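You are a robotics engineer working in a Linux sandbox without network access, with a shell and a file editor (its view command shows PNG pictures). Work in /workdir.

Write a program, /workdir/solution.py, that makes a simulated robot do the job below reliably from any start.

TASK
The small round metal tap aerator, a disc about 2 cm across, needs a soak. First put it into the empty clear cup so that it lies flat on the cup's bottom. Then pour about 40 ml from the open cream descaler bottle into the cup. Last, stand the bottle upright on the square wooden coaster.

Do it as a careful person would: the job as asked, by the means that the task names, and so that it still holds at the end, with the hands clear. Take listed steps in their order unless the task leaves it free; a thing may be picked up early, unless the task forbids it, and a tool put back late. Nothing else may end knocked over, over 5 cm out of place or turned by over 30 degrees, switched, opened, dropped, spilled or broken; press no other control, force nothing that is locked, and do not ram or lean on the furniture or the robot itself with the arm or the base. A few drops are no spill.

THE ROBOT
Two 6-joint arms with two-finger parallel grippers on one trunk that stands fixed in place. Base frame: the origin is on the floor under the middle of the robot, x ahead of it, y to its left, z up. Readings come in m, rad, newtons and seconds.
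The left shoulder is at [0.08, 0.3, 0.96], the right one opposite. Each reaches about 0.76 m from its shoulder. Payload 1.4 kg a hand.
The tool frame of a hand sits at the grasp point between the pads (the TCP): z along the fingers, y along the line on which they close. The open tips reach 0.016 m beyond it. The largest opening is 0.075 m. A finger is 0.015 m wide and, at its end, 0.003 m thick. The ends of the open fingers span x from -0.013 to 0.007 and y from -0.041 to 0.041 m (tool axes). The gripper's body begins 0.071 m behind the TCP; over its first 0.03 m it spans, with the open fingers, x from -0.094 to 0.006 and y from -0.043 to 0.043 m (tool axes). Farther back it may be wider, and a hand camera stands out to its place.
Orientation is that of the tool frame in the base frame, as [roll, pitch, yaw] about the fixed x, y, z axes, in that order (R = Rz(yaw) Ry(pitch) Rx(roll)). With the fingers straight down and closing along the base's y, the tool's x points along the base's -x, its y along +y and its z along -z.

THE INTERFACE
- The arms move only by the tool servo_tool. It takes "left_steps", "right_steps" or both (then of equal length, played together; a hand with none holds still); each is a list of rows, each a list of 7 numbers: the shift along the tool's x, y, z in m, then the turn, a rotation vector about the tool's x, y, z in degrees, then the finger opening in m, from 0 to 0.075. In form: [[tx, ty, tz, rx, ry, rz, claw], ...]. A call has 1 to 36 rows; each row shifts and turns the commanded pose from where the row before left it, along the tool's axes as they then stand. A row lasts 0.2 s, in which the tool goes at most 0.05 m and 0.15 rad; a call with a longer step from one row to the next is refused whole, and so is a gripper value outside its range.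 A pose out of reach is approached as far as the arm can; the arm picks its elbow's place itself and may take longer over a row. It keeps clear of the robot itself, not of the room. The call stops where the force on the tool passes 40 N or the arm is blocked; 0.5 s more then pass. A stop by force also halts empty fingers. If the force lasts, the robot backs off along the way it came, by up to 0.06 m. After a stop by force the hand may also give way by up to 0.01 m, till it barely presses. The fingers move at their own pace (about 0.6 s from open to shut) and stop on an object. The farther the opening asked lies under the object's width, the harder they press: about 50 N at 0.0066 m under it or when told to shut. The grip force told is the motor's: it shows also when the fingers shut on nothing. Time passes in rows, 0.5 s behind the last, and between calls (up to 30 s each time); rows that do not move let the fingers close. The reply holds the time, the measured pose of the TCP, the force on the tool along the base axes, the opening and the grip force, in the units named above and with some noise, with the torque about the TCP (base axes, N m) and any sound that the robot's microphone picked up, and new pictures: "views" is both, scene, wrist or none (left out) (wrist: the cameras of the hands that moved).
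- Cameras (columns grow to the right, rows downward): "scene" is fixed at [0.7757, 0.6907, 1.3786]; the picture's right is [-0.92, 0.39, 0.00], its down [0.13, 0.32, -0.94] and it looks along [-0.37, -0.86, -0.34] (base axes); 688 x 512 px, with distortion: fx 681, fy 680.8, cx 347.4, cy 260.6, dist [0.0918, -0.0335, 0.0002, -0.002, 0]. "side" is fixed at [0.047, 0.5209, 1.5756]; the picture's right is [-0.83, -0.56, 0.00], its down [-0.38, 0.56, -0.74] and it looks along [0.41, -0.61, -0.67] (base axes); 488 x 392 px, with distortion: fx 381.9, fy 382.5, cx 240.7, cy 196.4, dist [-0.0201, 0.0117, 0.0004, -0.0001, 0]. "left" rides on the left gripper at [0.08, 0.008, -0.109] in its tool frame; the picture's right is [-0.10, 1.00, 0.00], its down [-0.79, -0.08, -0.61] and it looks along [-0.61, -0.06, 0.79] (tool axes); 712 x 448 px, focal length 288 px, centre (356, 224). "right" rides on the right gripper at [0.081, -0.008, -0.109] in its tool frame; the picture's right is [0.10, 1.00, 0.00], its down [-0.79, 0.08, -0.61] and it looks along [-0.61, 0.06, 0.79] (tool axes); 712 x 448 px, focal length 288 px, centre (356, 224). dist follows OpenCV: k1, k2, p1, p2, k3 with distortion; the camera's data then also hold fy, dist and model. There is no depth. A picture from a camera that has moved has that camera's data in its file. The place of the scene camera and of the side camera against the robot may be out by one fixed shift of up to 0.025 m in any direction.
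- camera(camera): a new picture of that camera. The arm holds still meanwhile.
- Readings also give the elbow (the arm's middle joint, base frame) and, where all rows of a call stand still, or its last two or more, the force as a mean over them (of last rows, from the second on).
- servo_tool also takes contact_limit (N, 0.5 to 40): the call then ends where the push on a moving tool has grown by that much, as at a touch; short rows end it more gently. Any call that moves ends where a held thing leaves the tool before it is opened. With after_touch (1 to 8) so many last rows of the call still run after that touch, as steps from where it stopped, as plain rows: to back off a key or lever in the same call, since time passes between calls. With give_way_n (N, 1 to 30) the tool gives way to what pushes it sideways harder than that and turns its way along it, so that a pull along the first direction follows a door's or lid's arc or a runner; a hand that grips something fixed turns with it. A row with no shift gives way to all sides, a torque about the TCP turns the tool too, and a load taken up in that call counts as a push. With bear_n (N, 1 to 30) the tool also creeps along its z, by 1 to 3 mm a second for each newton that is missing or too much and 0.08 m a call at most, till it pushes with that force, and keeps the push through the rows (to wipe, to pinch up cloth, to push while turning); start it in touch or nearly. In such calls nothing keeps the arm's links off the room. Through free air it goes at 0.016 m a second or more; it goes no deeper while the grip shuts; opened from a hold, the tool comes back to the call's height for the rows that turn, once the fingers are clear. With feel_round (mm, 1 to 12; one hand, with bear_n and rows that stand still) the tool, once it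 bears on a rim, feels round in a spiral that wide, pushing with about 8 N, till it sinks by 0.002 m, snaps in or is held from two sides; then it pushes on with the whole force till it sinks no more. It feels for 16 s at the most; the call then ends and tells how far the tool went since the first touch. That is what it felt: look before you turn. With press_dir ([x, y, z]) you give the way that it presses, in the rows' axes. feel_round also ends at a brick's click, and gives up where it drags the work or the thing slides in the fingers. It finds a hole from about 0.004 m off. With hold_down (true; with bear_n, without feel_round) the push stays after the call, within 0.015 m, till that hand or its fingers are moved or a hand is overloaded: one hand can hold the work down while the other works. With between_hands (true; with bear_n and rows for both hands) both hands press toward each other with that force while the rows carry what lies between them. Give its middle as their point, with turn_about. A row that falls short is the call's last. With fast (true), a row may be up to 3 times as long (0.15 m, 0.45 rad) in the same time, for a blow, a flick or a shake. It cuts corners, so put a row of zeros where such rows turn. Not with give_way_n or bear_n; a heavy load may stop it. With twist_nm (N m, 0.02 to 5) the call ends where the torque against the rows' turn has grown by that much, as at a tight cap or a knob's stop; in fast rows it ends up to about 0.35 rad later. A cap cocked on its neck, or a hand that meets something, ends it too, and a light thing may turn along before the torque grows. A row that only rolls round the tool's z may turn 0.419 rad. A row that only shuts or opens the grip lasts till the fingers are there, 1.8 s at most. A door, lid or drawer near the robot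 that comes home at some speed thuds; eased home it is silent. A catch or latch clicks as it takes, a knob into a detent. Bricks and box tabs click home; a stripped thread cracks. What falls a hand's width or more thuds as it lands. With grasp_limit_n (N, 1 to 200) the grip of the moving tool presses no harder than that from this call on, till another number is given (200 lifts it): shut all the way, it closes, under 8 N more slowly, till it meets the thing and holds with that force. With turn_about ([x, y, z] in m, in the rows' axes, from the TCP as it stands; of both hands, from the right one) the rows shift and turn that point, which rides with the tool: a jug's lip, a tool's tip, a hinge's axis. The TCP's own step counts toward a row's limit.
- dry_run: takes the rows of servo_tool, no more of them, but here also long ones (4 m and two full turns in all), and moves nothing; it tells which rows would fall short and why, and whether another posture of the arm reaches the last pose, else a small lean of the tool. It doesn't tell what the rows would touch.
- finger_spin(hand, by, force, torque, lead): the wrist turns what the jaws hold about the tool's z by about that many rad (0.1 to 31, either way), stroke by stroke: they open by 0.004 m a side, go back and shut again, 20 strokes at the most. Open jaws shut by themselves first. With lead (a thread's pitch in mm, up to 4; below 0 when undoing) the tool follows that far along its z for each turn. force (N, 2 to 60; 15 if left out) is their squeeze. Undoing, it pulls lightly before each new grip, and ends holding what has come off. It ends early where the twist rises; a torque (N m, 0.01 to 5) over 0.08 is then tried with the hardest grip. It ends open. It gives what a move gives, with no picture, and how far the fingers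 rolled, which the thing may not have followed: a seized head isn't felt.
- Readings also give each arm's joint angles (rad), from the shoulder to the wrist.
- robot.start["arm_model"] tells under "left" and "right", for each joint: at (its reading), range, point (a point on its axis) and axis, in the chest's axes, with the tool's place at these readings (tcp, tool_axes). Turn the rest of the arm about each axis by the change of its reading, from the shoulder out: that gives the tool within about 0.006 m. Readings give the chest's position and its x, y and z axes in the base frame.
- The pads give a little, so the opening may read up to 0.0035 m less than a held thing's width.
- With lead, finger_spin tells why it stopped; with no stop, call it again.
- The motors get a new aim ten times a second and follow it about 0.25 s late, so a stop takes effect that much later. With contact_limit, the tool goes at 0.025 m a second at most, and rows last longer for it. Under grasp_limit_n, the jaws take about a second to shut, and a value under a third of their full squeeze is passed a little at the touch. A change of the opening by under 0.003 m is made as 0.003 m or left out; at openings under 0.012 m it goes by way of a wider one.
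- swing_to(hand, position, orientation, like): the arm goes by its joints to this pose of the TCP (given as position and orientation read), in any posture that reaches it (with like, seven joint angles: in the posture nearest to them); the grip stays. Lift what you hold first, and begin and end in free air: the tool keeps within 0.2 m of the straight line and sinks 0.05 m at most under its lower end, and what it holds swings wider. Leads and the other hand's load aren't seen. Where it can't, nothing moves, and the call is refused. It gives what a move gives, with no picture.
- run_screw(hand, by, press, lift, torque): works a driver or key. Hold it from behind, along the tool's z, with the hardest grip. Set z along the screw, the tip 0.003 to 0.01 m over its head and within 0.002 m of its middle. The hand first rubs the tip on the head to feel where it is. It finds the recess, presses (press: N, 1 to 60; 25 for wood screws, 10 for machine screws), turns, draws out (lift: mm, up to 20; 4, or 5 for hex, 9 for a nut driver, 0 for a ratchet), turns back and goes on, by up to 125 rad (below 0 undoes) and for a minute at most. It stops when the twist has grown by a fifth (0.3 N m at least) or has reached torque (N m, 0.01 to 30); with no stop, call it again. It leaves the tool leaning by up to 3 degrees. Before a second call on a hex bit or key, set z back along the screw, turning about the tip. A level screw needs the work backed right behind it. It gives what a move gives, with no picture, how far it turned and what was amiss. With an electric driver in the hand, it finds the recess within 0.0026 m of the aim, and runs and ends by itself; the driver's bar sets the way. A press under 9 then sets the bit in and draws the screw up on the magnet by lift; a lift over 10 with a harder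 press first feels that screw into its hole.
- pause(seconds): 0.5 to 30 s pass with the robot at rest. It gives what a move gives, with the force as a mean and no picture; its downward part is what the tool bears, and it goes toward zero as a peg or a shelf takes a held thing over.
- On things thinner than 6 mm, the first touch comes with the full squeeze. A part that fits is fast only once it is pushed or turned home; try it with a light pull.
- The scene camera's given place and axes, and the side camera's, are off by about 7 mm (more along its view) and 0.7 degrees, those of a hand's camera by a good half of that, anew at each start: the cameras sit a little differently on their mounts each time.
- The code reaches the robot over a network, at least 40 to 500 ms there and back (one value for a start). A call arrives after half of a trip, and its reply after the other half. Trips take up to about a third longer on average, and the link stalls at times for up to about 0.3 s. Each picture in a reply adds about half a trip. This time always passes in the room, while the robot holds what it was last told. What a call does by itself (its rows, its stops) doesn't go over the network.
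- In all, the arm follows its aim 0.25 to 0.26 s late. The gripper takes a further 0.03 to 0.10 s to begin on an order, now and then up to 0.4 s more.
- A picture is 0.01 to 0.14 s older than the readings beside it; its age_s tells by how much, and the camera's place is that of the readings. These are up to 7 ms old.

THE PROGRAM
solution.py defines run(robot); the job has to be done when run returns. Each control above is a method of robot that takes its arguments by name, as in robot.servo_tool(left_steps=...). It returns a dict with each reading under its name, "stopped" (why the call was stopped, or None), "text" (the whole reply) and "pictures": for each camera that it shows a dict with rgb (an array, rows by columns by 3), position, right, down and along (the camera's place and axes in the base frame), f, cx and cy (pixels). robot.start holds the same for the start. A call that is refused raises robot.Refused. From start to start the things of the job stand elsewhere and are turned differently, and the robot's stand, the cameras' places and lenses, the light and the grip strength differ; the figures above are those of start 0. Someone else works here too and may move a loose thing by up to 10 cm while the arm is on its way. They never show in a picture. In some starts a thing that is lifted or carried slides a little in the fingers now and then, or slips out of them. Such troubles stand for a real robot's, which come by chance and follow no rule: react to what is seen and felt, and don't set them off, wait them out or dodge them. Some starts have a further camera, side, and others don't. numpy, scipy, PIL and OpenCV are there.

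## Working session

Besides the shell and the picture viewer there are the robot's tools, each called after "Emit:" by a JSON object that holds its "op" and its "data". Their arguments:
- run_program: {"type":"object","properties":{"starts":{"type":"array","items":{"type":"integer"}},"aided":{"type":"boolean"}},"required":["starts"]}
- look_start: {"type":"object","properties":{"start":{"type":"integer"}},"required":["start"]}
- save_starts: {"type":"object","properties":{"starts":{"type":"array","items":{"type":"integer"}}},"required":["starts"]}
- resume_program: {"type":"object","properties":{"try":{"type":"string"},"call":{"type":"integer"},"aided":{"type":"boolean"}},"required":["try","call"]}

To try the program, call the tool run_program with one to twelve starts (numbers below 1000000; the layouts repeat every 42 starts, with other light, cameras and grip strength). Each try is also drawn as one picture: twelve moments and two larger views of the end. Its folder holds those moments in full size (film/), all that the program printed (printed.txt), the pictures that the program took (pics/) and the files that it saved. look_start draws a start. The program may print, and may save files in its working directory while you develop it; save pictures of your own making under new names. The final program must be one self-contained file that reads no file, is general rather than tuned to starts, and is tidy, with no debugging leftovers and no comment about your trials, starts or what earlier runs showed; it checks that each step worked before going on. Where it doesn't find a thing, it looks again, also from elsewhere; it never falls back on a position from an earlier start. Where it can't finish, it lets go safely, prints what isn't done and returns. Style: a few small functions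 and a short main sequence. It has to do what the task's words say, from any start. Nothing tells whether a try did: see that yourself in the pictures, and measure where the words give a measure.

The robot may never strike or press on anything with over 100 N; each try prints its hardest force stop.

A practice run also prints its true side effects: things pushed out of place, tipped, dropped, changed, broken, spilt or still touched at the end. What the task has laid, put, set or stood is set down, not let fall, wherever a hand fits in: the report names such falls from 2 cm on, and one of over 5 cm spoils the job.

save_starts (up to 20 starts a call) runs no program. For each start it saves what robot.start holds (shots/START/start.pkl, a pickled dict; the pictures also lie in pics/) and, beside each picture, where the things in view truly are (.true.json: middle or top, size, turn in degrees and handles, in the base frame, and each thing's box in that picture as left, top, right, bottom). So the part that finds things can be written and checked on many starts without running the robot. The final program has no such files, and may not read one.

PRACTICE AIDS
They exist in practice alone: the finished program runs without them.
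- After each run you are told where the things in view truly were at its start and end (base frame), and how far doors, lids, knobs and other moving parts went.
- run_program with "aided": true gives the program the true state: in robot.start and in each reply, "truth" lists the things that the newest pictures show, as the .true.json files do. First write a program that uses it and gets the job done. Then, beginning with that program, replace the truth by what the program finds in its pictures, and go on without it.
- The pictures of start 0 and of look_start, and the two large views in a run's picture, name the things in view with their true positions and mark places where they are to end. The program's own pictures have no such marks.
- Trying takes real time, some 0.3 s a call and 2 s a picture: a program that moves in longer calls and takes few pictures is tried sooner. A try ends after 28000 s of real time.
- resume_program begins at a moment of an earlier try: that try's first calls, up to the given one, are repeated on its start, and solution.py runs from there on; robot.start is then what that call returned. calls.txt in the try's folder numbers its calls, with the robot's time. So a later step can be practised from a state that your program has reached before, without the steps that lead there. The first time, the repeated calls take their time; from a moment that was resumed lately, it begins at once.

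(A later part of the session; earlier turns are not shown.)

```bash
cd /workdir; cat src/a_geo.py src/b_plan.py
```

```text
"""Put the aerator into the cup, pour 40 ml of descaler over it and stand the bottle on the coaster."""
import re
from collections import namedtuple
from itertools import product

import cv2
import numpy as np
from scipy import ndimage
from scipy.optimize import least_squares
from scipy.spatial.transform import Rotation

rad = np.radians
UP = np.array([0, 0, 1.0])
BENCH = 0.9
OPEN = 0.075
CUP_FLOOR = 0.004
DOSE = 40
FLOW = 9.5  # ml that leave the bottle for each further degree of tipping


class Setback(Exception):
    """A step did not work as planned."""


class DeadEnd(Setback):
    """Trying again would not help."""


# ---------------------------------------------------------------- geometry

def turn(vector):
    vector = np.array(vector, float)
    return Rotation.from_rotvec(vector.reshape(-1, 3)).as_matrix().reshape(vector.shape[:-1] + (3, 3))


def about(axis, angle):
    return turn(np.asarray(angle)[..., None] * np.asarray(axis))


def rotation_vector(R):
    return Rotation.from_matrix(R).as_rotvec()


def pose(p, R):
    T = np.zeros(np.broadcast_shapes(np.shape(p)[:-1], R.shape[:-2]) + (4, 4))
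    T[..., :3, :3], T[..., :3, 3], T[..., 3, 3] = R, p, 1
    return T


def moved(T, shift):
    return pose(T[..., :3, 3] + shift, T[..., :3, :3])


def carried(T, points):
    return points @ np.swapaxes(T[..., :3, :3], -1, -2) + T[..., None, :3, 3]


def heading(yaw):
    return np.stack([np.cos(yaw), np.sin(yaw), 0 * yaw], -1)


def yaw_of(T):
    """The heading of a pose's z axis."""
    return np.arctan2(T[1, 2], T[0, 2])


def tilt_of(T):
    """The angle of a pose's z axis from straight down."""
    return np.arccos(-T[2, 2])


def aim(yaw, tilt):
    """Tool axes with the fingers tilted from straight down toward the given heading."""
    return about(UP, yaw) @ about([0, 1, 0], np.pi - np.asarray(tilt))


def between(A, B, count):
    """Evenly spaced poses after A, up to B."""
    part = np.arange(1, count + 1)[:, None] / count
    swing = rotation_vector(A[:3, :3].T @ B[:3, :3])
    return pose(A[:3, 3] + part * (B - A)[:3, 3], A[:3, :3] @ turn(part * swing))


def shoulder(side):
    return np.array([0.06, 0.3 * side, 0.96])


def bearing(side, p):
    return np.arctan2(*(p - shoulder(side))[1::-1])


# ---------------------------------------------------------------- the arm's reach and bulk

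UPPER_ARM, FOREARM = 0.264, 0.2522
JOINT_LOW = np.array([-2.5, -1.5, -1.0, -1.536, -1.536, -2.06])
JOINT_HIGH = np.array([2.5, 2.05, 3.05, 1.536, 1.536, 2.06])
# Balls (x, y, z, radius) in tool axes; a finger's y counts from its pad.
FINGER = np.array([[-3, 1, 8, 8], [-8, 2, -12, 11], [-6, 8, -38, 13], [-32, 6, -38, 14],
                   [-70, 8, -58, 17], [-15, 12, -60, 17]]) / 1000
HAND = np.array([[80, 0, -109, 18], [45, 0, -120, 12], [-15, 25, -85, 24], [-15, -25, -85, 24],
                 [-73, 25, -85, 24], [-73, -25, -85, 24], [-44, 0, -130, 40], [-44, 0, -180, 45],
                 [-85, 0, -170, 40]]) / 1000


def posture(T, side):
    """Joint angles for tool poses, the span from shoulder to wrist, and points along the arm."""
    R = T[..., :3, :3]
    centre = T[..., :3, 3] - R @ [0.044, 0, 0.1663] - shoulder(side)
    yaw = np.arctan2(centre[..., 1], centre[..., 0])
    M = about(UP, -yaw) @ R
    pitch = np.arctan2(M[..., 0, 2], M[..., 2, 2]) % (2 * np.pi)
    out = np.hypot(centre[..., 0], centre[..., 1]) - 0.02 - 0.074 * np.sin(pitch)
    up = centre[..., 2] - 0.074 * np.cos(pitch)
    span = np.hypot(out, up)
    bend = np.arccos(np.clip((span ** 2 - UPPER_ARM ** 2 - FOREARM ** 2) / (2 * UPPER_ARM * FOREARM), -1, 1))
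    lean = np.arctan2(out, up) - np.arctan2(FOREARM * np.sin(bend), UPPER_ARM + FOREARM * np.cos(bend))
    joints = np.stack([yaw, lean, bend + 0.24, pitch - lean - bend - 0.24, np.arcsin(M[..., 1, 2].clip(-1, 1)),
                       np.arctan2(M[..., 1, 0], M[..., 1, 1])], -1)
    part = np.linspace(0, 1, 5)
    radial = 0.02 + np.multiply.outer(UPPER_ARM * np.sin(lean), 1 - part) + np.multiply.outer(out, part)
    height = np.multiply.outer(UPPER_ARM * np.cos(lean), 1 - part) + np.multiply.outer(up, part)
    return joints, span, shoulder(side) + radial[..., None] * heading(yaw)[..., None, :] + height[..., None] * UP


def bulk(T, side, opening, load=()):
    """Centres and radii of balls that stand for the hand (its camera first), its load and the forearm."""
    finger = FINGER + [0, opening / 2, 0, 0]
    balls = np.vstack([HAND, finger, finger * [1, -1, 1, 1], np.reshape(load, (-1, 4))])
    return np.concatenate([carried(T, balls[:, :3]), posture(T, side)[2]], -2), np.r_[balls[:, 3], [0.042] * 5]


def gap(centres, radii, posts):
    """The least room between balls and upright posts (x, y, radius, bottom, top); height counts double."""
    x, y, z = np.moveaxis(centres[..., None, :], -1, 0)
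    aside = np.hypot(x - posts[:, 0], y - posts[:, 1]) - posts[:, 2] - radii[:, None]
    above = 2 * (np.maximum(z - posts[:, 4], posts[:, 3] - z) - radii[:, None])
    return np.maximum(aside, above).min((-1, -2))


def risk(T, side, posts, opening=OPEN, load=()):
    """How near tool poses come to a collision or to the arm's limits: 0 is at ease, from 1 on it can't be done."""
    joints, span, _ = posture(T, side)
    centres, radii = bulk(T, side, opening, load)
    return np.max([1 - gap(centres, radii, posts) / 0.035,
                   1 - (centres[..., 0, 2] - BENCH - 0.014) / 0.02,
                   1 - np.minimum(joints - JOINT_LOW, JOINT_HIGH - joints).min(-1) / 0.15,
                   (span - 0.48) / 0.036, 0 * span], 0)


# ---------------------------------------------------------------- planning

# The room that each thing takes, as posts (radius, bottom, top) over its foot.
# 'home' is where the cup has to return to, and 'edge' is a point of the bench's front edge.
ROOM = {'aerator': [(0.011, 0, 0.012)], 'cup': [(0.03, 0, 0.06)], 'bottle': [(0.03, 0, 0.105), (0.019, 0, 0.13)],
        'coaster': [(0.055, 0, 0.012)], 'cap': [(0.021, 0, 0.02)], 'home': [(0.04, 0, 0)], 'edge': [],
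        'pad': [(0.033, 0, 0.012), (0.019, 0, 0.055)], 'pad end': [(0.033, 0, 0.012), (0.019, 0, 0.055)],
        'sprayer': [(0.062, 0, 0.17), (0.035, 0, 0.26), (0.11, 0.19, 0.21)]}
# Ways to hold a thing: tilts of the fingers, and for each how far the TCP is over the foot and short of the axis.
Hold = namedtuple('Hold', 'tilts height short opening squeeze widths')
PINCH = Hold(np.arange(20, 56, 2.5), 0.019, np.linspace(0.002, 0.007, 15), 0.045, 20, (0.009, 0.025))
IN_CUP = Hold(np.arange(20, 33, 2.5), 0.052, 0, 0.03, 0, None)
NECK = Hold(np.arange(60, 97, 4), 0.122, 0.003, 0.065, 40, (0.032, 0.042))
BODY = Hold(np.arange(62, 79, 4), [0.06, 0.061, 0.067, 0.075, 0.084], 0.002, OPEN, 40, (0.053, 0.064))
RIM = Hold(np.arange(42, 71, 4), [0.046] * 5 + [0.05, 0.056, 0.059], [0.002] * 7 + [0.008], OPEN, 10, (0.05, 0.062))
RELAY = {'aerator': PINCH, 'bottle': NECK, 'cup': RIM}
YAWS = rad(np.arange(-60, 61, 7.5))
Plan = namedtuple('Plan', 'risk side take put')
Pour = namedtuple('Pour', 'risk yaw swing poses')
shunned = []  # tool poses at which the step in hand has gone wrong


def distance(a, b):
    return np.linalg.norm((a - b)[..., :2], axis=-1)


def obstacles(places, *without):
    trunk, without = [0, 0, 0.1, 0, 1.0], without + ('home',) * ('cup' in without)
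    return np.array([trunk] + [[*p[:2], r, p[2] + low, p[2] + high] for name, p in places.items()
                               if name not in without for r, low, high in ROOM[name]])


def as_posts(centres, radii):
    z = centres[..., 2]
    return np.stack([centres[..., 0], centres[..., 1], radii + 0 * z, z - radii, z + radii], -1).reshape(-1, 5)


def backed_off(T, far=0.07):
    return moved(T, -far * T[..., :3, 2])


def load_balls(name, grip):
    heights = {'aerator': [0.006], 'cup': [0.03], 'bottle': [0.025, 0.06, 0.1]}[name]
    return [[*(grip @ [0, 0, z, 1])[:3], ROOM[name][0][0]] for z in heights]


def blindness(T, target, posts, parts=(0.15, 0.9)):
    """How near the posts come to (these parts of) the lines of sight from hands at T to the target; 1 is a touch."""
    eye, part = carried(T, HAND[:1, :3]), np.linspace(*parts, 8)
    return 1 - gap(eye + part[:, None] * (target - eye), 0.012 * part, posts) / 0.02


def ill_luck(T):
    """A cost for tool poses like the shunned ones, so that a thing is next seen or taken from elsewhere."""
    unlike = [(distance(T[..., :3, 3], S[:3, 3]) / 0.1) ** 2 + (((T - S)[..., :3, 1] / 0.3) ** 2).sum(-1)
              for S in shunned]
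    return 0.2 * np.sqrt(np.exp(-np.array(unlike)).sum(0))


def holds(side, foot, hold, posts, toward=None):
    """Tool poses, by tilt and yaw, to hold a thing that stands at foot, and the risks of going there."""
    yaws = bearing(side, foot if toward is None else toward) + YAWS
    height, short = (np.reshape(value, (-1, 1, 1)) for value in (hold.height, hold.short))
    T = pose(foot + height * UP - short * heading(yaws), aim(yaws, rad(hold.tilts)[:, None]))
    way = np.stack([backed_off(T, far) for far in (0, 0.035, 0.07)])
    risks = np.maximum(risk(way, side, posts, hold.opening), 0.8 * blindness(way, foot + 0.008 * UP, posts))
    return T, risks.max(0) + 0.1 * YAWS ** 2 + ill_luck(T)


def by_tilt(T, risks):
    """The best of these poses for each tilt, and their risks."""
    return T[np.arange(len(T)), risks.argmin(1)], risks.min(1)


def pour_poses(cup, grip, yaw, swing, tips):
    """Tool poses that tip the bottle, held at grip in tool axes, toward yaw + swing with its lip over the cup."""
    way = heading(yaw + swing)
    tipped = about(np.cross(UP, way), rad(tips))
    height = np.interp(tips, [0, 30, 55, 65, 75, 85], [0.17, 0.14, 0.106, 0.098, 0.092, 0.09])
    height = height + 0.014 * (abs(swing) - 0.9)
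    short = np.interp(tips, [0, 30, 55, 72], [0.075, 0.045, 0.011, 0.001])
    lip = cup + height[..., None] * UP - short[..., None] * way
    foot = lip - (tipped @ (0.017 * way + 0.13 * UP)[..., None])[..., 0]
    return pose(foot, tipped @ about(UP, yaw)) @ np.linalg.inv(grip)


def grip_on(thing, T):
    """The pose of a round thing in the axes of the tool at T, spun so that its x points away from the hand."""
    grip = np.linalg.inv(T) @ thing
    return grip @ pose(0 * UP, about(UP, np.arctan2(grip[2, 1], grip[2, 0])))


def pours(places, side, grip):
    """Ways to tip the held bottle, best first; the more it tips forward, the farther the stream is from the fingers."""
    cup = places['cup']
    yaw, swing = np.array(list(product(bearing(side, cup) + YAWS, rad([-70, -60, -50, 50, 60, 70])))).T
    T = pour_poses(cup, grip, yaw, swing, np.array([0, 30, 55, 75, 95.0])[:, None])
    risks = risk(T, side, obstacles(places, 'cup', 'bottle', 'aerator'), 0.06, load_balls('bottle', grip)).max(0)
    risks += 0.4 * (abs(swing) - rad(50)) + 0.02 * abs(yaw - bearing(side, cup))
    return [Pour(risks[i], yaw[i], swing[i], T[2:, i]) for i in risks.argsort()]


def plan_carry(places, name, hold, goal, *without):
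    """The best hand and pose to take a thing and stand it at goal; the cup is not to be turned on the way."""
    plans, toward = [], (places[name] + goal) / 2 if name == 'cup' else None
    for side in (1, -1):
        T, taking = holds(side, places[name], hold, obstacles(places, name), toward)
        putting = holds(side, goal, hold, obstacles(places, name, *without), toward)[1]
        take, risks = by_tilt(T, (taking ** 4 + (putting if name == 'cup' else putting.min(1)[:, None]) ** 4) ** 0.25)
        best = (risks + 0.002 * hold.tilts).argmin()
        plans.append(Plan(risks[best], side, take[best], None))
    return min(plans, key=lambda plan: plan.risk)


def plan_setting(places, side, name, grip, goal, *without):
    """The best pose to stand a held thing at goal."""
    spins = YAWS / 10 if name == 'cup' else bearing(side, goal) + YAWS
    T = pose(goal, about(UP, spins)) @ np.linalg.inv(grip)
    way = np.stack([T, moved(T, 0.03 * UP), backed_off(T)])
    risks = risk(way, side, obstacles(places, name, *without)).max(0) + 0.1 * YAWS ** 2
    return Plan(risks.min(), side, None, T[risks.argmin()])


def plan_insertion(places):
    """The best hand and poses to take the aerator, if it is on the bench, and to reach steeply into the cup."""
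    plans = []
    for side in (1, -1):
        put, putting = by_tilt(*holds(side, places['cup'], IN_CUP, obstacles(places, 'aerator', 'cup')))
        take, taking = [None], np.zeros((1, 1))
        if 'aerator' in places:
            take, taking = by_tilt(*holds(side, places['aerator'], PINCH, obstacles(places, 'aerator')))
            slant = abs(IN_CUP.tilts - PINCH.tilts[:, None] - 2.5)  # the hand sags a little more in the air
            taking = taking[:, None] ** 3 + (slant / 14) ** 3
        risks = (taking + putting ** 3) ** (1 / 3)
        i, j = np.unravel_index((risks + 0.015 * IN_CUP.tilts).argmin(), risks.shape)
        plans.append(Plan(risks[i, j], side, take[i], put[j]))
    return min(plans, key=lambda plan: plan.risk)


def plan_toppling(places):
    """As for reaching into the cup, but the fingers need to be steeper to get down to the aerator."""
    plan = plan_insertion(places)
    return plan._replace(risk=max(plan.risk, np.interp(tilt_of(plan.put), rad([20, 33]), [0.5, 1.25])))


def plan_turn(places, angle):
    """The best hand and poses to take the cup and to turn it on the spot by about this angle."""
    plans = []
    for side in (1, -1):
        T, risks = holds(side, places['cup'], RIM, obstacles(places, 'cup'))
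        risks = np.maximum(risks[:, :, None], risks[:, None]) ** 2 + abs(YAWS - YAWS[:, None] - angle)
        tilt, start, end = np.unravel_index(risks.argmin(), risks.shape)
        plans.append(Plan(risks.min(), side, T[tilt, start], T[tilt, end]))
    return min(plans, key=lambda plan: plan.risk)


def plan_pouring(places, watched=False):
    """The best hand and pose to take the bottle for the pour, and if it can, to stand it on the coaster."""
    plans, places = [], {**places, 'cup': return_spot(places) if cup_is_away(places) else places['cup']}
    for side in (1, -1):
        take, taking = by_tilt(*holds(side, places['bottle'], BODY, obstacles(places, 'bottle')))
        putting = holds(side, places['coaster'] + 0.012 * UP, BODY, obstacles(places, 'bottle', 'coaster'))[1].min(1)
        for i in np.flatnonzero(taking < 1.2):
            grip, watching = grip_on(pose(places['bottle'], np.eye(3)), take[i]), 0
            pour = pours(places, side, grip)[0]
            if watched:
                pour, watch = plan_watched_pour({k: p for k, p in places.items() if k != 'bottle'}, side, grip)
                watching = 0.8 * watch.risk ** 2
            cubes = taking[i] ** 3 + (1.2 * pour.risk) ** 3 + min(putting[i], 0.7) ** 3
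            plans.append(Plan((cubes + watching + 0.05 * (i - 1.5) ** 2) ** (1 / 3), side, take[i], None))
    return min(plans, key=lambda plan: plan.risk, default=Plan(3, 0, None, None))


def plan_standing(places):
    return plan_carry(places, 'bottle', BODY, places['coaster'] + 0.012 * UP, 'coaster')


def return_spot(places):
    """The cup's own place, or one a little nearer if that is far for both arms."""
    home = places.get('home', places['cup'])
    nearest = min((shoulder(1), shoulder(-1)), key=lambda p: distance(p, home))
    far = distance(home, nearest)
    spots = home - np.outer([0, 0.5, 1], (home - nearest) * [1, 1, 0] / far * np.clip(far - 0.7, 0.02, 0.032))
    room = gap(spots[:, None], np.array([0.03]), obstacles(places, 'cup'))
    return spots[(room.clip(max=0.02) - distance(spots, nearest).clip(0.64) / 2).argmax()]


def cup_is_away(places):
    cup = places['cup']
    return distance(cup, places.get('home', cup)) > 0.032 and distance(cup, return_spot(places)) > 0.01


def plan_return(places):
    return plan_carry(places, 'cup', RIM, return_spot(places))


def free_spots(places, name):
    """Places on the bare bench among and before the known things, well clear of each and of the edge."""
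    hull = cv2.convexHull(np.float32([[x, p[1]] for p in places.values() for x in (p[0], 0)]))
    rows = np.arange(max(places['edge'][0] + 0.055, 0.36), 0.8, 0.03)
    spots = np.array([[x, y, BENCH] for x, y in product(rows, np.arange(-0.36, 0.36, 0.03))
                      if cv2.pointPolygonTest(hull, (x, y), True) > 0])
    return spots[gap(spots[:, None], np.array([ROOM[name][0][0]]), obstacles(places, name)) > 0.03]


def plan_relay(places, names, stages):
    """The move of one of the named things to a free spot that most eases the stages, or None if none is worth it."""
    def trouble(layout):
        return sum(np.log1p(stage(layout).risk ** 3) for stage in stages)

    best, least = None, trouble(places) - 0.1
    for name in set(names) & set(places):
        spots = free_spots(places, name)
        for spot in spots[distance(spots, places[name]) > 0.025]:
            plan, layout = plan_carry(places, name, RELAY[name], spot), {**places, name: spot}
            cost = 0.6 * plan.risk ** 6 + distance(spot, places[name]) / 3
            if name == 'cup':
                layout.setdefault('home', places['cup'])
            if plan.risk < 1.1 and cost < least:
                cost += trouble(layout)
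                if cost < least:
                    best, least = (name, spot, plan), cost
    return best


def plan_watch(places, side, name, other, load=()):
    """A pose, clear of the other arm, from which this hand's camera sees a thing past its shut fingers and load."""
    tilt, lift, askance = (37, 0.07, 0.55) if load else (48, 0.03, 0.45)
    way, aside, far = np.array(list(product(bearing(side, places[name]) + np.arange(-1.2, 1.3, 0.15),
                                            [-askance, askance], [0.2, 0.24, 0.28, 0.33, 0.4]))).T
    eye = places[name] - far[:, None] * heading(way) + (lift + 0.33 * far[:, None]) * UP
    R = aim(way + aside, rad(tilt))
    T = pose(eye - R @ HAND[0, :3], R)
    things, middle = obstacles(places, name), places[name] + 0.4 * ROOM[name][0][2] * UP
    risks = np.max([risk(T, side, obstacles(places), 0, load), 1.5 - gap(*bulk(T, side, 0), other) / 0.06,
                    blindness(T, middle, np.vstack([other, things]), (0.2, 0.85)),
                    0.55 * blindness(T, middle, things, (1.1, 1.4)).clip(max=1)], 0)
    risks = risks ** 2 + 2.5 * abs(far - 0.2 - 0.04 * bool(load)) + 2 * ill_luck(T)
    return Plan(risks.min(), side, None, T[risks.argmin()])


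def plan_watched_pour(places, side, grip):
    """The pour and the other hand's place to watch it from that go best together."""
    load = load_balls('bottle', grip)
    ways = pours(places, side, grip)
    pairs = [(pour, plan_watch(places, -side, 'cup', as_posts(*bulk(pour.poses, side, 0.06, load))))
             for pour in ways[:1] + [pour for pour in ways[1:40] if pour.risk < 0.9]]
    return min(pairs, key=lambda pair: pair[0].risk ** 2 + pair[0].risk / 3 + pair[1].risk)


def plan_way(start, goal, side, posts, opening, load):
    """Poses to pass from start to goal: each end is raised and drawn back as far as is best."""
    def detours(T):
        back = -heading(bearing(side, T[:3, 3]))
        return [moved(T, up * UP + far * back) for up, far in product([0, 0.04, 0.09, 0.15], [0, 0.06, 0.14])]

    def cost(A, B):
        risks = risk(between(A, B, 12), side, posts, opening, load)
        return (risks ** 4).mean() + risks.max() ** 4 + np.linalg.norm((B - A)[:3, 3])

    outs = [(cost(start, A), A) for A in detours(start)]
    ins = [(cost(goal, B), B) for B in detours(goal)]
    _, A, B = min(((a + b + cost(A, B), A, B) for (a, A), (b, B) in product(outs, ins)), key=lambda way: way[0])
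    return [A, B, goal]
```

```bash
cd /workdir; cat src/d_arm.py; sed -n 1,45p runs/062_start36*/out.txt | cut -c1-220; ls runs/062_start36*; ls runs/062_start36*/film
```

```text
# ---------------------------------------------------------------- one arm

DROOP = 0.006  # the hands hang about this much lower than they are read


class Arm:
    """Moves a hand by poses, and looks through its camera."""

    def __init__(self, robot, side):
        self.robot, self.side, self.name = robot, side, 'left' if side > 0 else 'right'
        self.read(robot.start)
        self.command, self.bias, self.opening = self.pose, np.zeros(3), OPEN
        self.camera_offset = np.zeros(3)
        self.holding = self.grip = None
        self.droop = DROOP  # as last seen at a grip

    def read(self, reply):
        self.pose = pose(reply[self.name + '_position'],
                         Rotation.from_euler('xyz', reply[self.name + '_orientation']).as_matrix())
        self.width, self.clock = reply[self.name + '_gripper_width'], reply['t']

    def load(self):
        return load_balls(self.holding, self.grip) if self.holding else []

    def within_reach(self, T, span=0.5152):
        return moved(T, -1.1 * max(posture(T, self.side)[1] - span, 0) * heading(bearing(self.side, T[:3, 3])))

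    def stations(self, goal, step, swing):
        """Poses on the straight way to goal, the closer together the straighter the elbow is."""
        way = between(self.command, goal, 400)
        change = np.linalg.inv(self.command) @ way[0]
        least = max(np.linalg.norm(change[:3, 3]) / step, np.linalg.norm(rotation_vector(change[:3, :3])) / swing)
        rows = (10 * abs(np.gradient(np.log(posture(way, self.side)[0][:, 2])))).clip(least + 1e-6).cumsum()
        return way[np.searchsorted(rows, np.linspace(0, rows[-1], int(rows[-1]) + 2)[1:])]

    def follow(self, poses, step=0.03, swing=0.12, still=0, tries=5, **options):
        """Send the hand through these poses in straight lines; near full stretch it lags, and is given time."""
        rows, ends = [], []
        for goal in poses:
            for T in self.stations(self.within_reach(moved(goal, self.bias)), step, swing):
                change, self.command = np.linalg.inv(self.command) @ T, T
                rows.append(np.r_[change[:3, 3], np.degrees(rotation_vector(change[:3, :3])), self.opening].tolist())
                still = max(still, 4 * int(posture(T, self.side)[1] > 0.485))
            ends.append(len(rows))
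        rows += [[0] * 6 + [self.opening]] * still
        for first in range(0, len(rows), 36):
            reply = self.robot.servo_tool(**{self.name + '_steps': rows[first:first + 36]}, **options)
            self.read(reply)
            short = re.search(r'out of reach.*?row (\d+)', reply['text'])
            missed = np.linalg.norm((self.command - self.pose)[:3, 3])
            if reply['stopped'] or short:
                self.command = self.pose
            if self.holding and (self.width < 0.007 or 'left the tool' in str(reply['stopped'])):
                self.holding = None
                raise Setback(f'something slipped out of the {self.name} hand')
            if reply['stopped'] or short and missed > 0.045 and not tries:
                raise Setback(f"the {self.name} hand was held up: {reply['stopped'] or 'out of reach'}")
            if short:  # a row that falls short ends the call
                rest = [goal for goal, end in zip(poses, ends) if end > first + int(short[1]) and missed > 0.045]
                return self.follow(rest, step, swing, tries=tries - 1)

    def settle(self, T, tolerance=0.0025, step=0.02):
        """Go to a pose, and make up for the soft joints until it is read there."""
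        self.follow([T], step)
        for _ in range(4):
            error = (T - self.pose)[:3, 3]
            if np.linalg.norm(error * [1, 1, 0.7]) < tolerance:
                break
            self.bias = (self.bias + 0.8 * error).clip(-0.035, 0.035)
            self.follow([T])

    def travel(self, goal, posts):
        """Go to a pose by a way that keeps clear of the posts."""
        self.bias = UP * (self.bias[2] if self.holding == 'bottle' else DROOP)
        pace = (0.015, 0.06) if self.holding else ()
        self.follow(plan_way(self.pose, goal, self.side, posts, self.width, self.load()), *pace)

    def swing_to(self, T):
        self.read(self.robot.swing_to(hand=self.name, position=T[:3, 3].tolist(),
                                      orientation=Rotation.from_matrix(T[:3, :3]).as_euler('xyz').tolist()))
        self.command, self.bias = T, np.zeros(3)

    def set_fingers(self, opening, **options):
        self.opening = opening
        self.follow([], still=5, **options)

    def touch_down(self, T):
        """Sink from above the pose T until the hand or its load rests on something."""
        goal, stalled = moved(T, 0.012 * UP), 0
        self.follow([goal], 0.01)
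        while stalled < 3 + max((self.pose - T)[2, 3] - 0.008, 0) / 0.005:
            height, goal = self.pose[2, 3], moved(goal, -0.003 * UP)
            if height < T[2, 3] - 0.025:
                raise Setback('there is nothing to stand on')
            self.bias[:2] += 0.5 * (T - self.pose)[:2, 3] * (stalled == 0)
            self.follow([goal], still=1)
            stalled = stalled + 1 if height - self.pose[2, 3] < 0.0008 else 0
        self.bias[2] -= (self.pose - goal)[2, 3]

    def look(self, past_load=False):
        """A picture from the hand's camera, with the fingers left out, and the bottle too if asked."""
        view = View(self.robot.camera(camera=self.name)['pictures'][self.name])
        view.eye = view.eye + self.camera_offset @ view.axes
        finger = np.vstack([FINGER_EDGE, [[0.0065, 0.025, -0.07], [-0.09, 0, -0.06]]]) + [0, self.width / 2, 0]
        for corners in (finger, finger * [1, -1, 1], list(product([0.008, -0.09], [-0.05, 0.05], [-0.062, -0.1]))):
            view.hide(view.project(carried(self.pose, np.array(corners))))
        if past_load and self.holding:
            view.hide(drawn(view, self.holding, (self.pose @ self.grip)[None])[0])
        return view
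  7  11.7 camera_offset (0 calls) (array([-2.7, -1.2, -1.2]), np.float64(2.99))
 12  17.3 camera_offset (0 calls) (array([ 1.6,  3.8, -1. ]), np.float64(2.65))
 14  17.3 survey#0 {'pad': (0.465, 0.257), 'pad end': (0.465, 0.293), 'bottle': (0.69, 0.01), 'cap': (0.78, -0.04), 'aerator': (0.59, 0.22), 'coaster': (0.535, -0.17), 'cup': (0.585, 0.105)} missing {'sprayer'}
 14  17.3 front_edge (0 calls) 0.384
 14  17.3 prepare (0 calls) risk 0.52 side 1 take [0.587 0.219 0.919] 13/29 put [0.585 0.105 0.952] -20/32
 15  37.1 set_fingers (1 calls) left 0.045 -> 0.0450
 16  40.7 travel (1 calls) left to [0.553 0.211 0.98 ] 13/29 err [-0.5  0.5  7.5]
 19  40.7 glance#1 {'coaster': (0.525, -0.175), 'cup': (0.595, 0.1), 'bottle': (0.675, -0.015)} missing set()
 20  40.7 fit#2 aerator 2.90 moved [-2.6 -3.3 -7.6] lean [ 2.1 -1.6] 
 22  50.6 settle (2 calls) left err [-1.6 -0.8 -0.5] bias [-0.1  2.6 -3.7]
 23  50.6 fit#3 aerator 3.04 moved [ 4.4  0.1 -2.2] lean [ 4.4 -3.3] 
 33  61.8 touch_down (10 calls) left err [ 0.9  0.6 -4.3] bias [  0.7   0.9 -14.4]
 34  61.8 fit#4 aerator 2.41 moved [ 1.7 -1.6 -0.5] lean [ 5.4 -4.7] 
 35  65.5 set_fingers (1 calls) left 0.000 -> 0.0202
 37  67.8 settle (2 calls) left err [-2.2  1.2 -7.9] bias [-0.2  0.7  3.6]
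 37  67.8 take (23 calls) aerator grip [ 7.   0.  12.6]
 38  72.9 travel (1 calls) left to [0.556 0.116 0.998] -20/32 err [-2.2  1.9  8.8]
 39  72.9 fit#5 cup 1.95 moved [  8.2   0.9 -10.3] lean [ 1.7 -3.9] 
 41  78.3 settle (2 calls) left err [-2.1  0.6 -0.9] bias [1.  0.8 9.3]
 42  78.3 fit#6 cup 1.80 moved [ 9.1 -2.8  7.9] lean [ 2.6 -2.5] 
 47  87.3 settle (5 calls) left err [-0.9  0.7  6.6] bias [ 34.7 -12.4 -14.8]
 52  98.4 settle (5 calls) left err [-17.5   8.2 -20.1] bias [-17.7   3.9 -23.6]
 53 100.1 set_fingers (1 calls) left 0.025 -> 0.0252
 53 100.1 let_go (1 calls) {}
 54 102.9 set_fingers (1 calls) left 0.000 -> 0.0000
 56 108.0 set_fingers (1 calls) left 0.000 -> 0.0000
 57 111.8 travel (1 calls) left to [0.508 0.075 0.983] -45/48 err [1.  1.1 0.1]
 59 111.8 fit#7 cup 0.61 moved [-15.5  -7.2  16.8] lean [ 2.2 -1.9] 
 59 111.8 PRINT Taking a fresh look, since the cup is not where it was
 60 114.5 set_fingers (1 calls) left 0.005 -> 0.0059
 62 119.9 travel (1 calls) left to [0.3  0.33 1.14] -20/43 err [0.8 4.6 5.1]
 63 122.0 set_fingers (1 calls) left 0.075 -> 0.0745
 64 123.3 travel (1 calls) right to [ 0.3  -0.33  1.14] 20/43 err [ 2.  -1.4  5.7]
 65 125.0 set_fingers (1 calls) right 0.075 -> 0.0751
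 70 130.1 camera_offset (0 calls) (array([ 0. , -0.1, -0.1]), np.float64(3.02))
 75 135.6 camera_offset (0 calls) (array([ 0.1, -1.5,  0.6]), np.float64(2.84))
 77 135.6 survey#8 {'pad': (0.465, 0.262), 'pad end': (0.465, 0.298), 'bottle': (0.685, 0.01), 'cap': (0.78, -0.04), 'coaster': (0.535, -0.17)} missing {'cup', 'sprayer'}
 78 154.1 travel (1 calls) left to [0.3  0.2  1.08] -5/21 err [1.6 1.4 4.7]
 80 155.9 survey#9 {'pad': (0.465, 0.262), 'pad end': (0.465, 0.298), 'bottle': (0.685, 0.01), 'cap': (0.78, -0.04), 'coaster': (0.535, -0.17)} missing {'cup', 'sprayer'}
 81 160.9 travel (1 calls) right to [ 0.3  -0.2   1.08] 5/21 err [-2.3  1.4  6.9]
 83 162.8 survey#10 {'pad': (0.465, 0.257), 'pad end': (0.465, 0.293), 'cap': (0.78, -0.04), 'bottle': (0.685, 0.01), 'coaster': (0.54, -0.17)} missing {'cup', 'sprayer'}
 84 168.8 travel (1 calls) left to [0.44 0.16 1.1 ] -19/30 err [-1.3  2.   5.9]
 86 171.5 survey#11 {'pad': (0.465, 0.257), 'pad end': (0.465, 0.293), 'cap': (0.78, -0.04), 'bottle': (0.685, 0.01), 'coaster': (0.54, -0.17)} missing {'cup', 'sprayer'}
 87 177.0 travel (1 calls) right to [ 0.44 -0.16  1.1 ] 19/30 err [-0.8  0.1  8.9]
 89 179.7 survey#12 {'pad': (0.47, 0.262), 'pad end': (0.47, 0.298), 'cap': (0.78, -0.04), 'bottle': (0.69, 0.01), 'coaster': (0.54, -0.17)} missing {'cup', 'sprayer'}
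calls.txt
film
film.png
log.pkl
out.txt
pics
printed.txt
solution.py
00_0s.png
01_41s.png
02_78s.png
03_120s.png
04_172s.png
05_248s.png
06_334s.png
07_452s.png
08_580s.png
09_667s.png
10_760s.png
11_868s.png
```

```bash
cd /workdir; cat lib.py; cat src/z_dbg.py; sed -n 38,58p runs/062_start36*/calls.txt | cut -c1-330
```

```text
exec(''.join(open(f'/workdir/src/{n}.py').read() for n in('a_geo','b_plan','c_vis','e_find')))
import pickle,sys,time,glob,os
from mont import mont
np.set_printoptions(suppress=True,precision=4,linewidth=200)
KEY={'aerator':'tap aerator','cup':'dosing cup','bottle':'descaler bottle','coaster':'split wooden coaster','pad':'paint pad','sprayer':'pressure sprayer','cap':'descaler cap'}
def TT(r,h): return pose(np.array(r[h+'_position']),Rotation.from_euler('xyz',r[h+'_orientation']).as_matrix())
def rgb(v): return np.clip(np.exp(v.light)-20+.5,0,255).astype(np.uint8)[...,::-1].copy()
def crop(v,lines,size=300,pad=.35,cols=((0,255,0),(255,0,0),(0,0,255)),text=''):
    uv=np.concatenate(lines);lo,hi=uv.min(0),uv.max(0);c=(lo+hi)/2;w=max((hi-lo).max()*(1+2*pad),30);s=size/w
    M=np.float32([[s,0,size/2-s*c[0]],[0,s,size/2-s*c[1]]]);im=cv2.warpAffine(rgb(v),M,(size,size),flags=cv2.INTER_CUBIC)
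    for l,col in zip(lines,list(cols)*9):
        for p in l@M[:,:2].T+M[:,2]: cv2.circle(im,(int(p[0]*16),int(p[1]*16)),14,col,-1,cv2.LINE_AA,4)
    cv2.putText(im,text,(3,14),0,.45,(0,0,0),3);cv2.putText(im,text,(3,14),0,.45,(255,255,255),1);return im
def unpack(p):
    v=View(p['pic']);v.eye=p['eye'];v.free=(cv2.imdecode(p['free'],0)/255).astype(np.float32);v.truth=p['truth'];return v
def load(run): return pickle.load(open(glob.glob('/workdir/runs/%s/log.pkl'%(run.replace('s','_start') if 's' in run else run+'*'))[0],'rb'))


# ================= development only: logging =================
import pickle, traceback
np.set_printoptions(suppress=True, precision=4, linewidth=200)
KEY={'aerator':'tap aerator','cup':'dosing cup','bottle':'descaler bottle','coaster':'split wooden coaster','pad':'paint pad','sprayer':'pressure sprayer','cap':'descaler cap'}
LOG=[];TRUTH={};STATE={'n':0,'t':0};_OUT=open('out.txt','w')
def say(*a): _OUT.write('%3d %5.1f '%(STATE['n'],STATE['t'])+' '.join(map(str,a))+'\n');_OUT.flush()
def mm(v): return (np.asarray(v)*1e3).round(1)
class Spy:
    def __init__(s,r): s.r=r;s.start=r.start;s.Refused=r.Refused;s.note(r.start)
    def note(s,r):
        STATE['t']=r.get('t',STATE['t'])
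        for t in r.get('truth',[]):
            for k,n in KEY.items():
                if t['name']==n:
                    if k in TRUTH and 'JOB' in globals() and k not in [a.holding for a in JOB.arms.values()] and np.linalg.norm(np.subtract(t['centre'],TRUTH[k]['centre']))>.004: say('MOVED',k,TRUTH[k]['centre'],t['centre'],t.get('tilt'))
                    TRUTH[k]=t
        for l in r.get('text','').split('\n'):
            if any(w in l for w in('sound','reach','stopped','heard')): say('TEXT',l[:120],r.get('left_contact_force'),r.get('right_contact_force'))
    def __getattr__(s,name):
        def call(**k):
            STATE['n']+=1;r=getattr(s.r,name)(**k);s.note(r);return r
        return call
def tfoot(k):
    t=TRUTH.get(k);return None if t is None else np.r_[t['centre'][:2],t['foot_top_z'][0]]
_vi=View.__init__
def vi(s,p):
    _vi(s,p);s.pic=p;s.truth=dict(TRUTH);s.n=STATE['n']
View.__init__=vi
def pack(v): return dict(pic=v.pic,eye=v.eye,free=cv2.imencode('.png',(v.free*255).astype(np.uint8))[1],truth=v.truth,n=v.n)
_fit=fit
def fit(view,name,guess,reach):
    T,c=_fit(view,name,guess,reach);LOG.append(dict(kind='fit',view=pack(view),name=name,guess=guess,reach=reach,T=T,c=c,arms={s:a.pose for s,a in JOB.arms.items()}))
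    f=tfoot(name);say('fit#%d'%(len(LOG)-1),name,'%.2f'%c,'moved',mm((T-guess)[:3,3]),'lean',np.degrees(T[:2,2]).round(1),'' if f is None else 'vs truth %s tilt %s'%(mm(T[:3,3]-f),TRUTH[name]['tilt']))
    return T,c
_level=Gauge.level
def level(s,view):
    l=_level(s,view);LOG.append(dict(kind='level',view=pack(view),level=l));b=TRUTH.get('bottle',{})
    say('level#%d %.1f mm %.1f ml'%(len(LOG)-1,l*1e3,millilitres(l)),b.get('tilt'),b.get('centre'),['%.2f'%np.degrees(np.arccos((T@a.grip)[2,2])) for a in JOB.arms.values() if a.holding for T in(a.command,a.pose)]);return l
Gauge.level=level
def wrap(obj,name,fmt):
    f=getattr(obj,name) if obj else globals()[name]
    def g(*a,**k):
        n=STATE['n'];r=f(*a,**k);say(name,'(%d calls)'%(STATE['n']-n),fmt(r,*a,**k));return r
    setattr(obj,name,g) if obj else globals().__setitem__(name,g)
def yt(T): return None if T is None else '%s %d/%d'%(T[:3,3].round(3),np.degrees(np.arctan2(T[1,2],T[0,2])),np.degrees(np.arccos(-T[2,2])))
wrap(Arm,'settle',lambda r,s,T,*a:'%s err %s bias %s'%(s.name,mm((s.pose-T)[:3,3]),mm(s.bias)))
wrap(Arm,'touch_down',lambda r,s,T:'%s err %s bias %s'%(s.name,mm((s.pose-T)[:3,3]),mm(s.bias)))
wrap(Arm,'travel',lambda r,s,T,p:'%s to %s err %s'%(s.name,yt(T),mm((s.pose-T)[:3,3])))
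wrap(Arm,'set_fingers',lambda r,s,o,**k:'%s %.3f -> %.4f'%(s.name,o,s.width))
wrap(None,'prepare',lambda p,*a:'risk %.2f side %d take %s put %s'%(p.risk,p.side,yt(p.take),yt(p.put)))
wrap(None,'stands_on_coaster',lambda r,*a:(r,[TRUTH.get(k,{}).get('centre') for k in('bottle','coaster')]))
wrap(None,'front_edge',lambda r,*a:round(r,3))
wrap(None,'lip_error',lambda r,*a:mm(r))
wrap(None,'aerator_in',lambda r,*a,**k:'%.2f upright %.2f true tilt %s'%(r[1],r[0][2,2],TRUTH.get('aerator',{}).get('tilt')))
wrap(None,'let_go',lambda r,a,*b:{k:(t['centre'],t['tilt'],t['yaw']) for k,t in TRUTH.items() if k in('aerator','cup','bottle')})
wrap(None,'plan_relay',lambda r,*a:r and (r[0],r[1],r[2].risk,r[2].side))
wrap(None,'plan_watched_pour',lambda r,*a:'%.2f yaw %d swing %d watch %.2f %s'%(r[0].risk,np.degrees(r[0].yaw),np.degrees(r[0].swing),r[1].risk,yt(r[1].put)))
wrap(None,'take',lambda r,j,n,h,p:'%s grip %s'%(n,mm(j.arms[p.side].grip[:3,3])))
wrap(None,'check_grip',lambda r,a:'grip %s %s'%(mm(a.grip[:3,3]),np.degrees(np.arctan2(a.grip[1:3,2],-a.grip[0,2])).round(1)))
wrap(None,'camera_offset',lambda r,*a:(mm(r[0]),round(r[1],2)))
_find=globals().get('find_things')
def find_things(views,names,*a):
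    if not names: return {}
    kind='survey' if 'cap' in names or a else 'glance'
    LOG.append(dict(kind=kind,views=[pack(v) for v in views],truth=dict(TRUTH)))
    P=_find(views,names,*a);LOG[-1]['places']=dict(P);say(kind+'#%d'%(len(LOG)-1),{k:tuple(map(float,(p[:2].round(3) if k not in TRUTH else mm((p-tfoot(k))[:2])))) for k,p in P.items()},'missing',set(names)-set(P));return P
_ji=Job.__init__
def ji(s,r):
    global JOB;_ji(s,r);JOB=s
Job.__init__=ji
_pr=print
def print(*a): say('PRINT',*a);_pr(*a)
_run=run
def run(robot):
    try: _run(Spy(robot))
    except Exception: say(traceback.format_exc());_pr(traceback.format_exc().split('\n')[-2])
    finally: pickle.dump(LOG,open('log.pkl','wb'))
38 72.9 s servo_tool
39 73.1 s camera
40 76.5 s servo_tool
41 78.3 s servo_tool
42 78.5 s camera
43 80.7 s servo_tool
44 82.4 s servo_tool
45 84.0 s servo_tool
46 85.7 s servo_tool
47 87.3 s servo_tool
48 89.6 s servo_tool
49 91.2 s servo_tool
50 93.9 s servo_tool
51 96.4 s servo_tool
52 98.4 s servo_tool
53 100.1 s servo_tool
54 102.9 s servo_tool
55 106.4 s servo_tool
56 108.0 s servo_tool
57 111.8 s servo_tool
58 111.9 s camera
```

```bash
cd /workdir; cat t61.py; python3 t61.py 062s36 5 6 7
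```

```text
from lib import *
L=load(sys.argv[1]);ims=[]
for i in map(int,sys.argv[2:]):
    e=L[i];v=unpack(e['view']);im=rgb(v)
    for T,col in((e['guess'],(255,0,0)),(e['T'],(0,255,0))):
        for p in drawn(v,e['name'],T[None])[0]: cv2.circle(im,(int(p[0]),int(p[1])),2,col,-1)
    im[v.free<.5]//=2
    ims.append(cv2.putText(im[::-1,::-1].copy(),'#%d %.2f'%(i,e['c']),(3,20),0,.7,(255,0,0),2))
mont(ims,'view/a.jpg',2)
```

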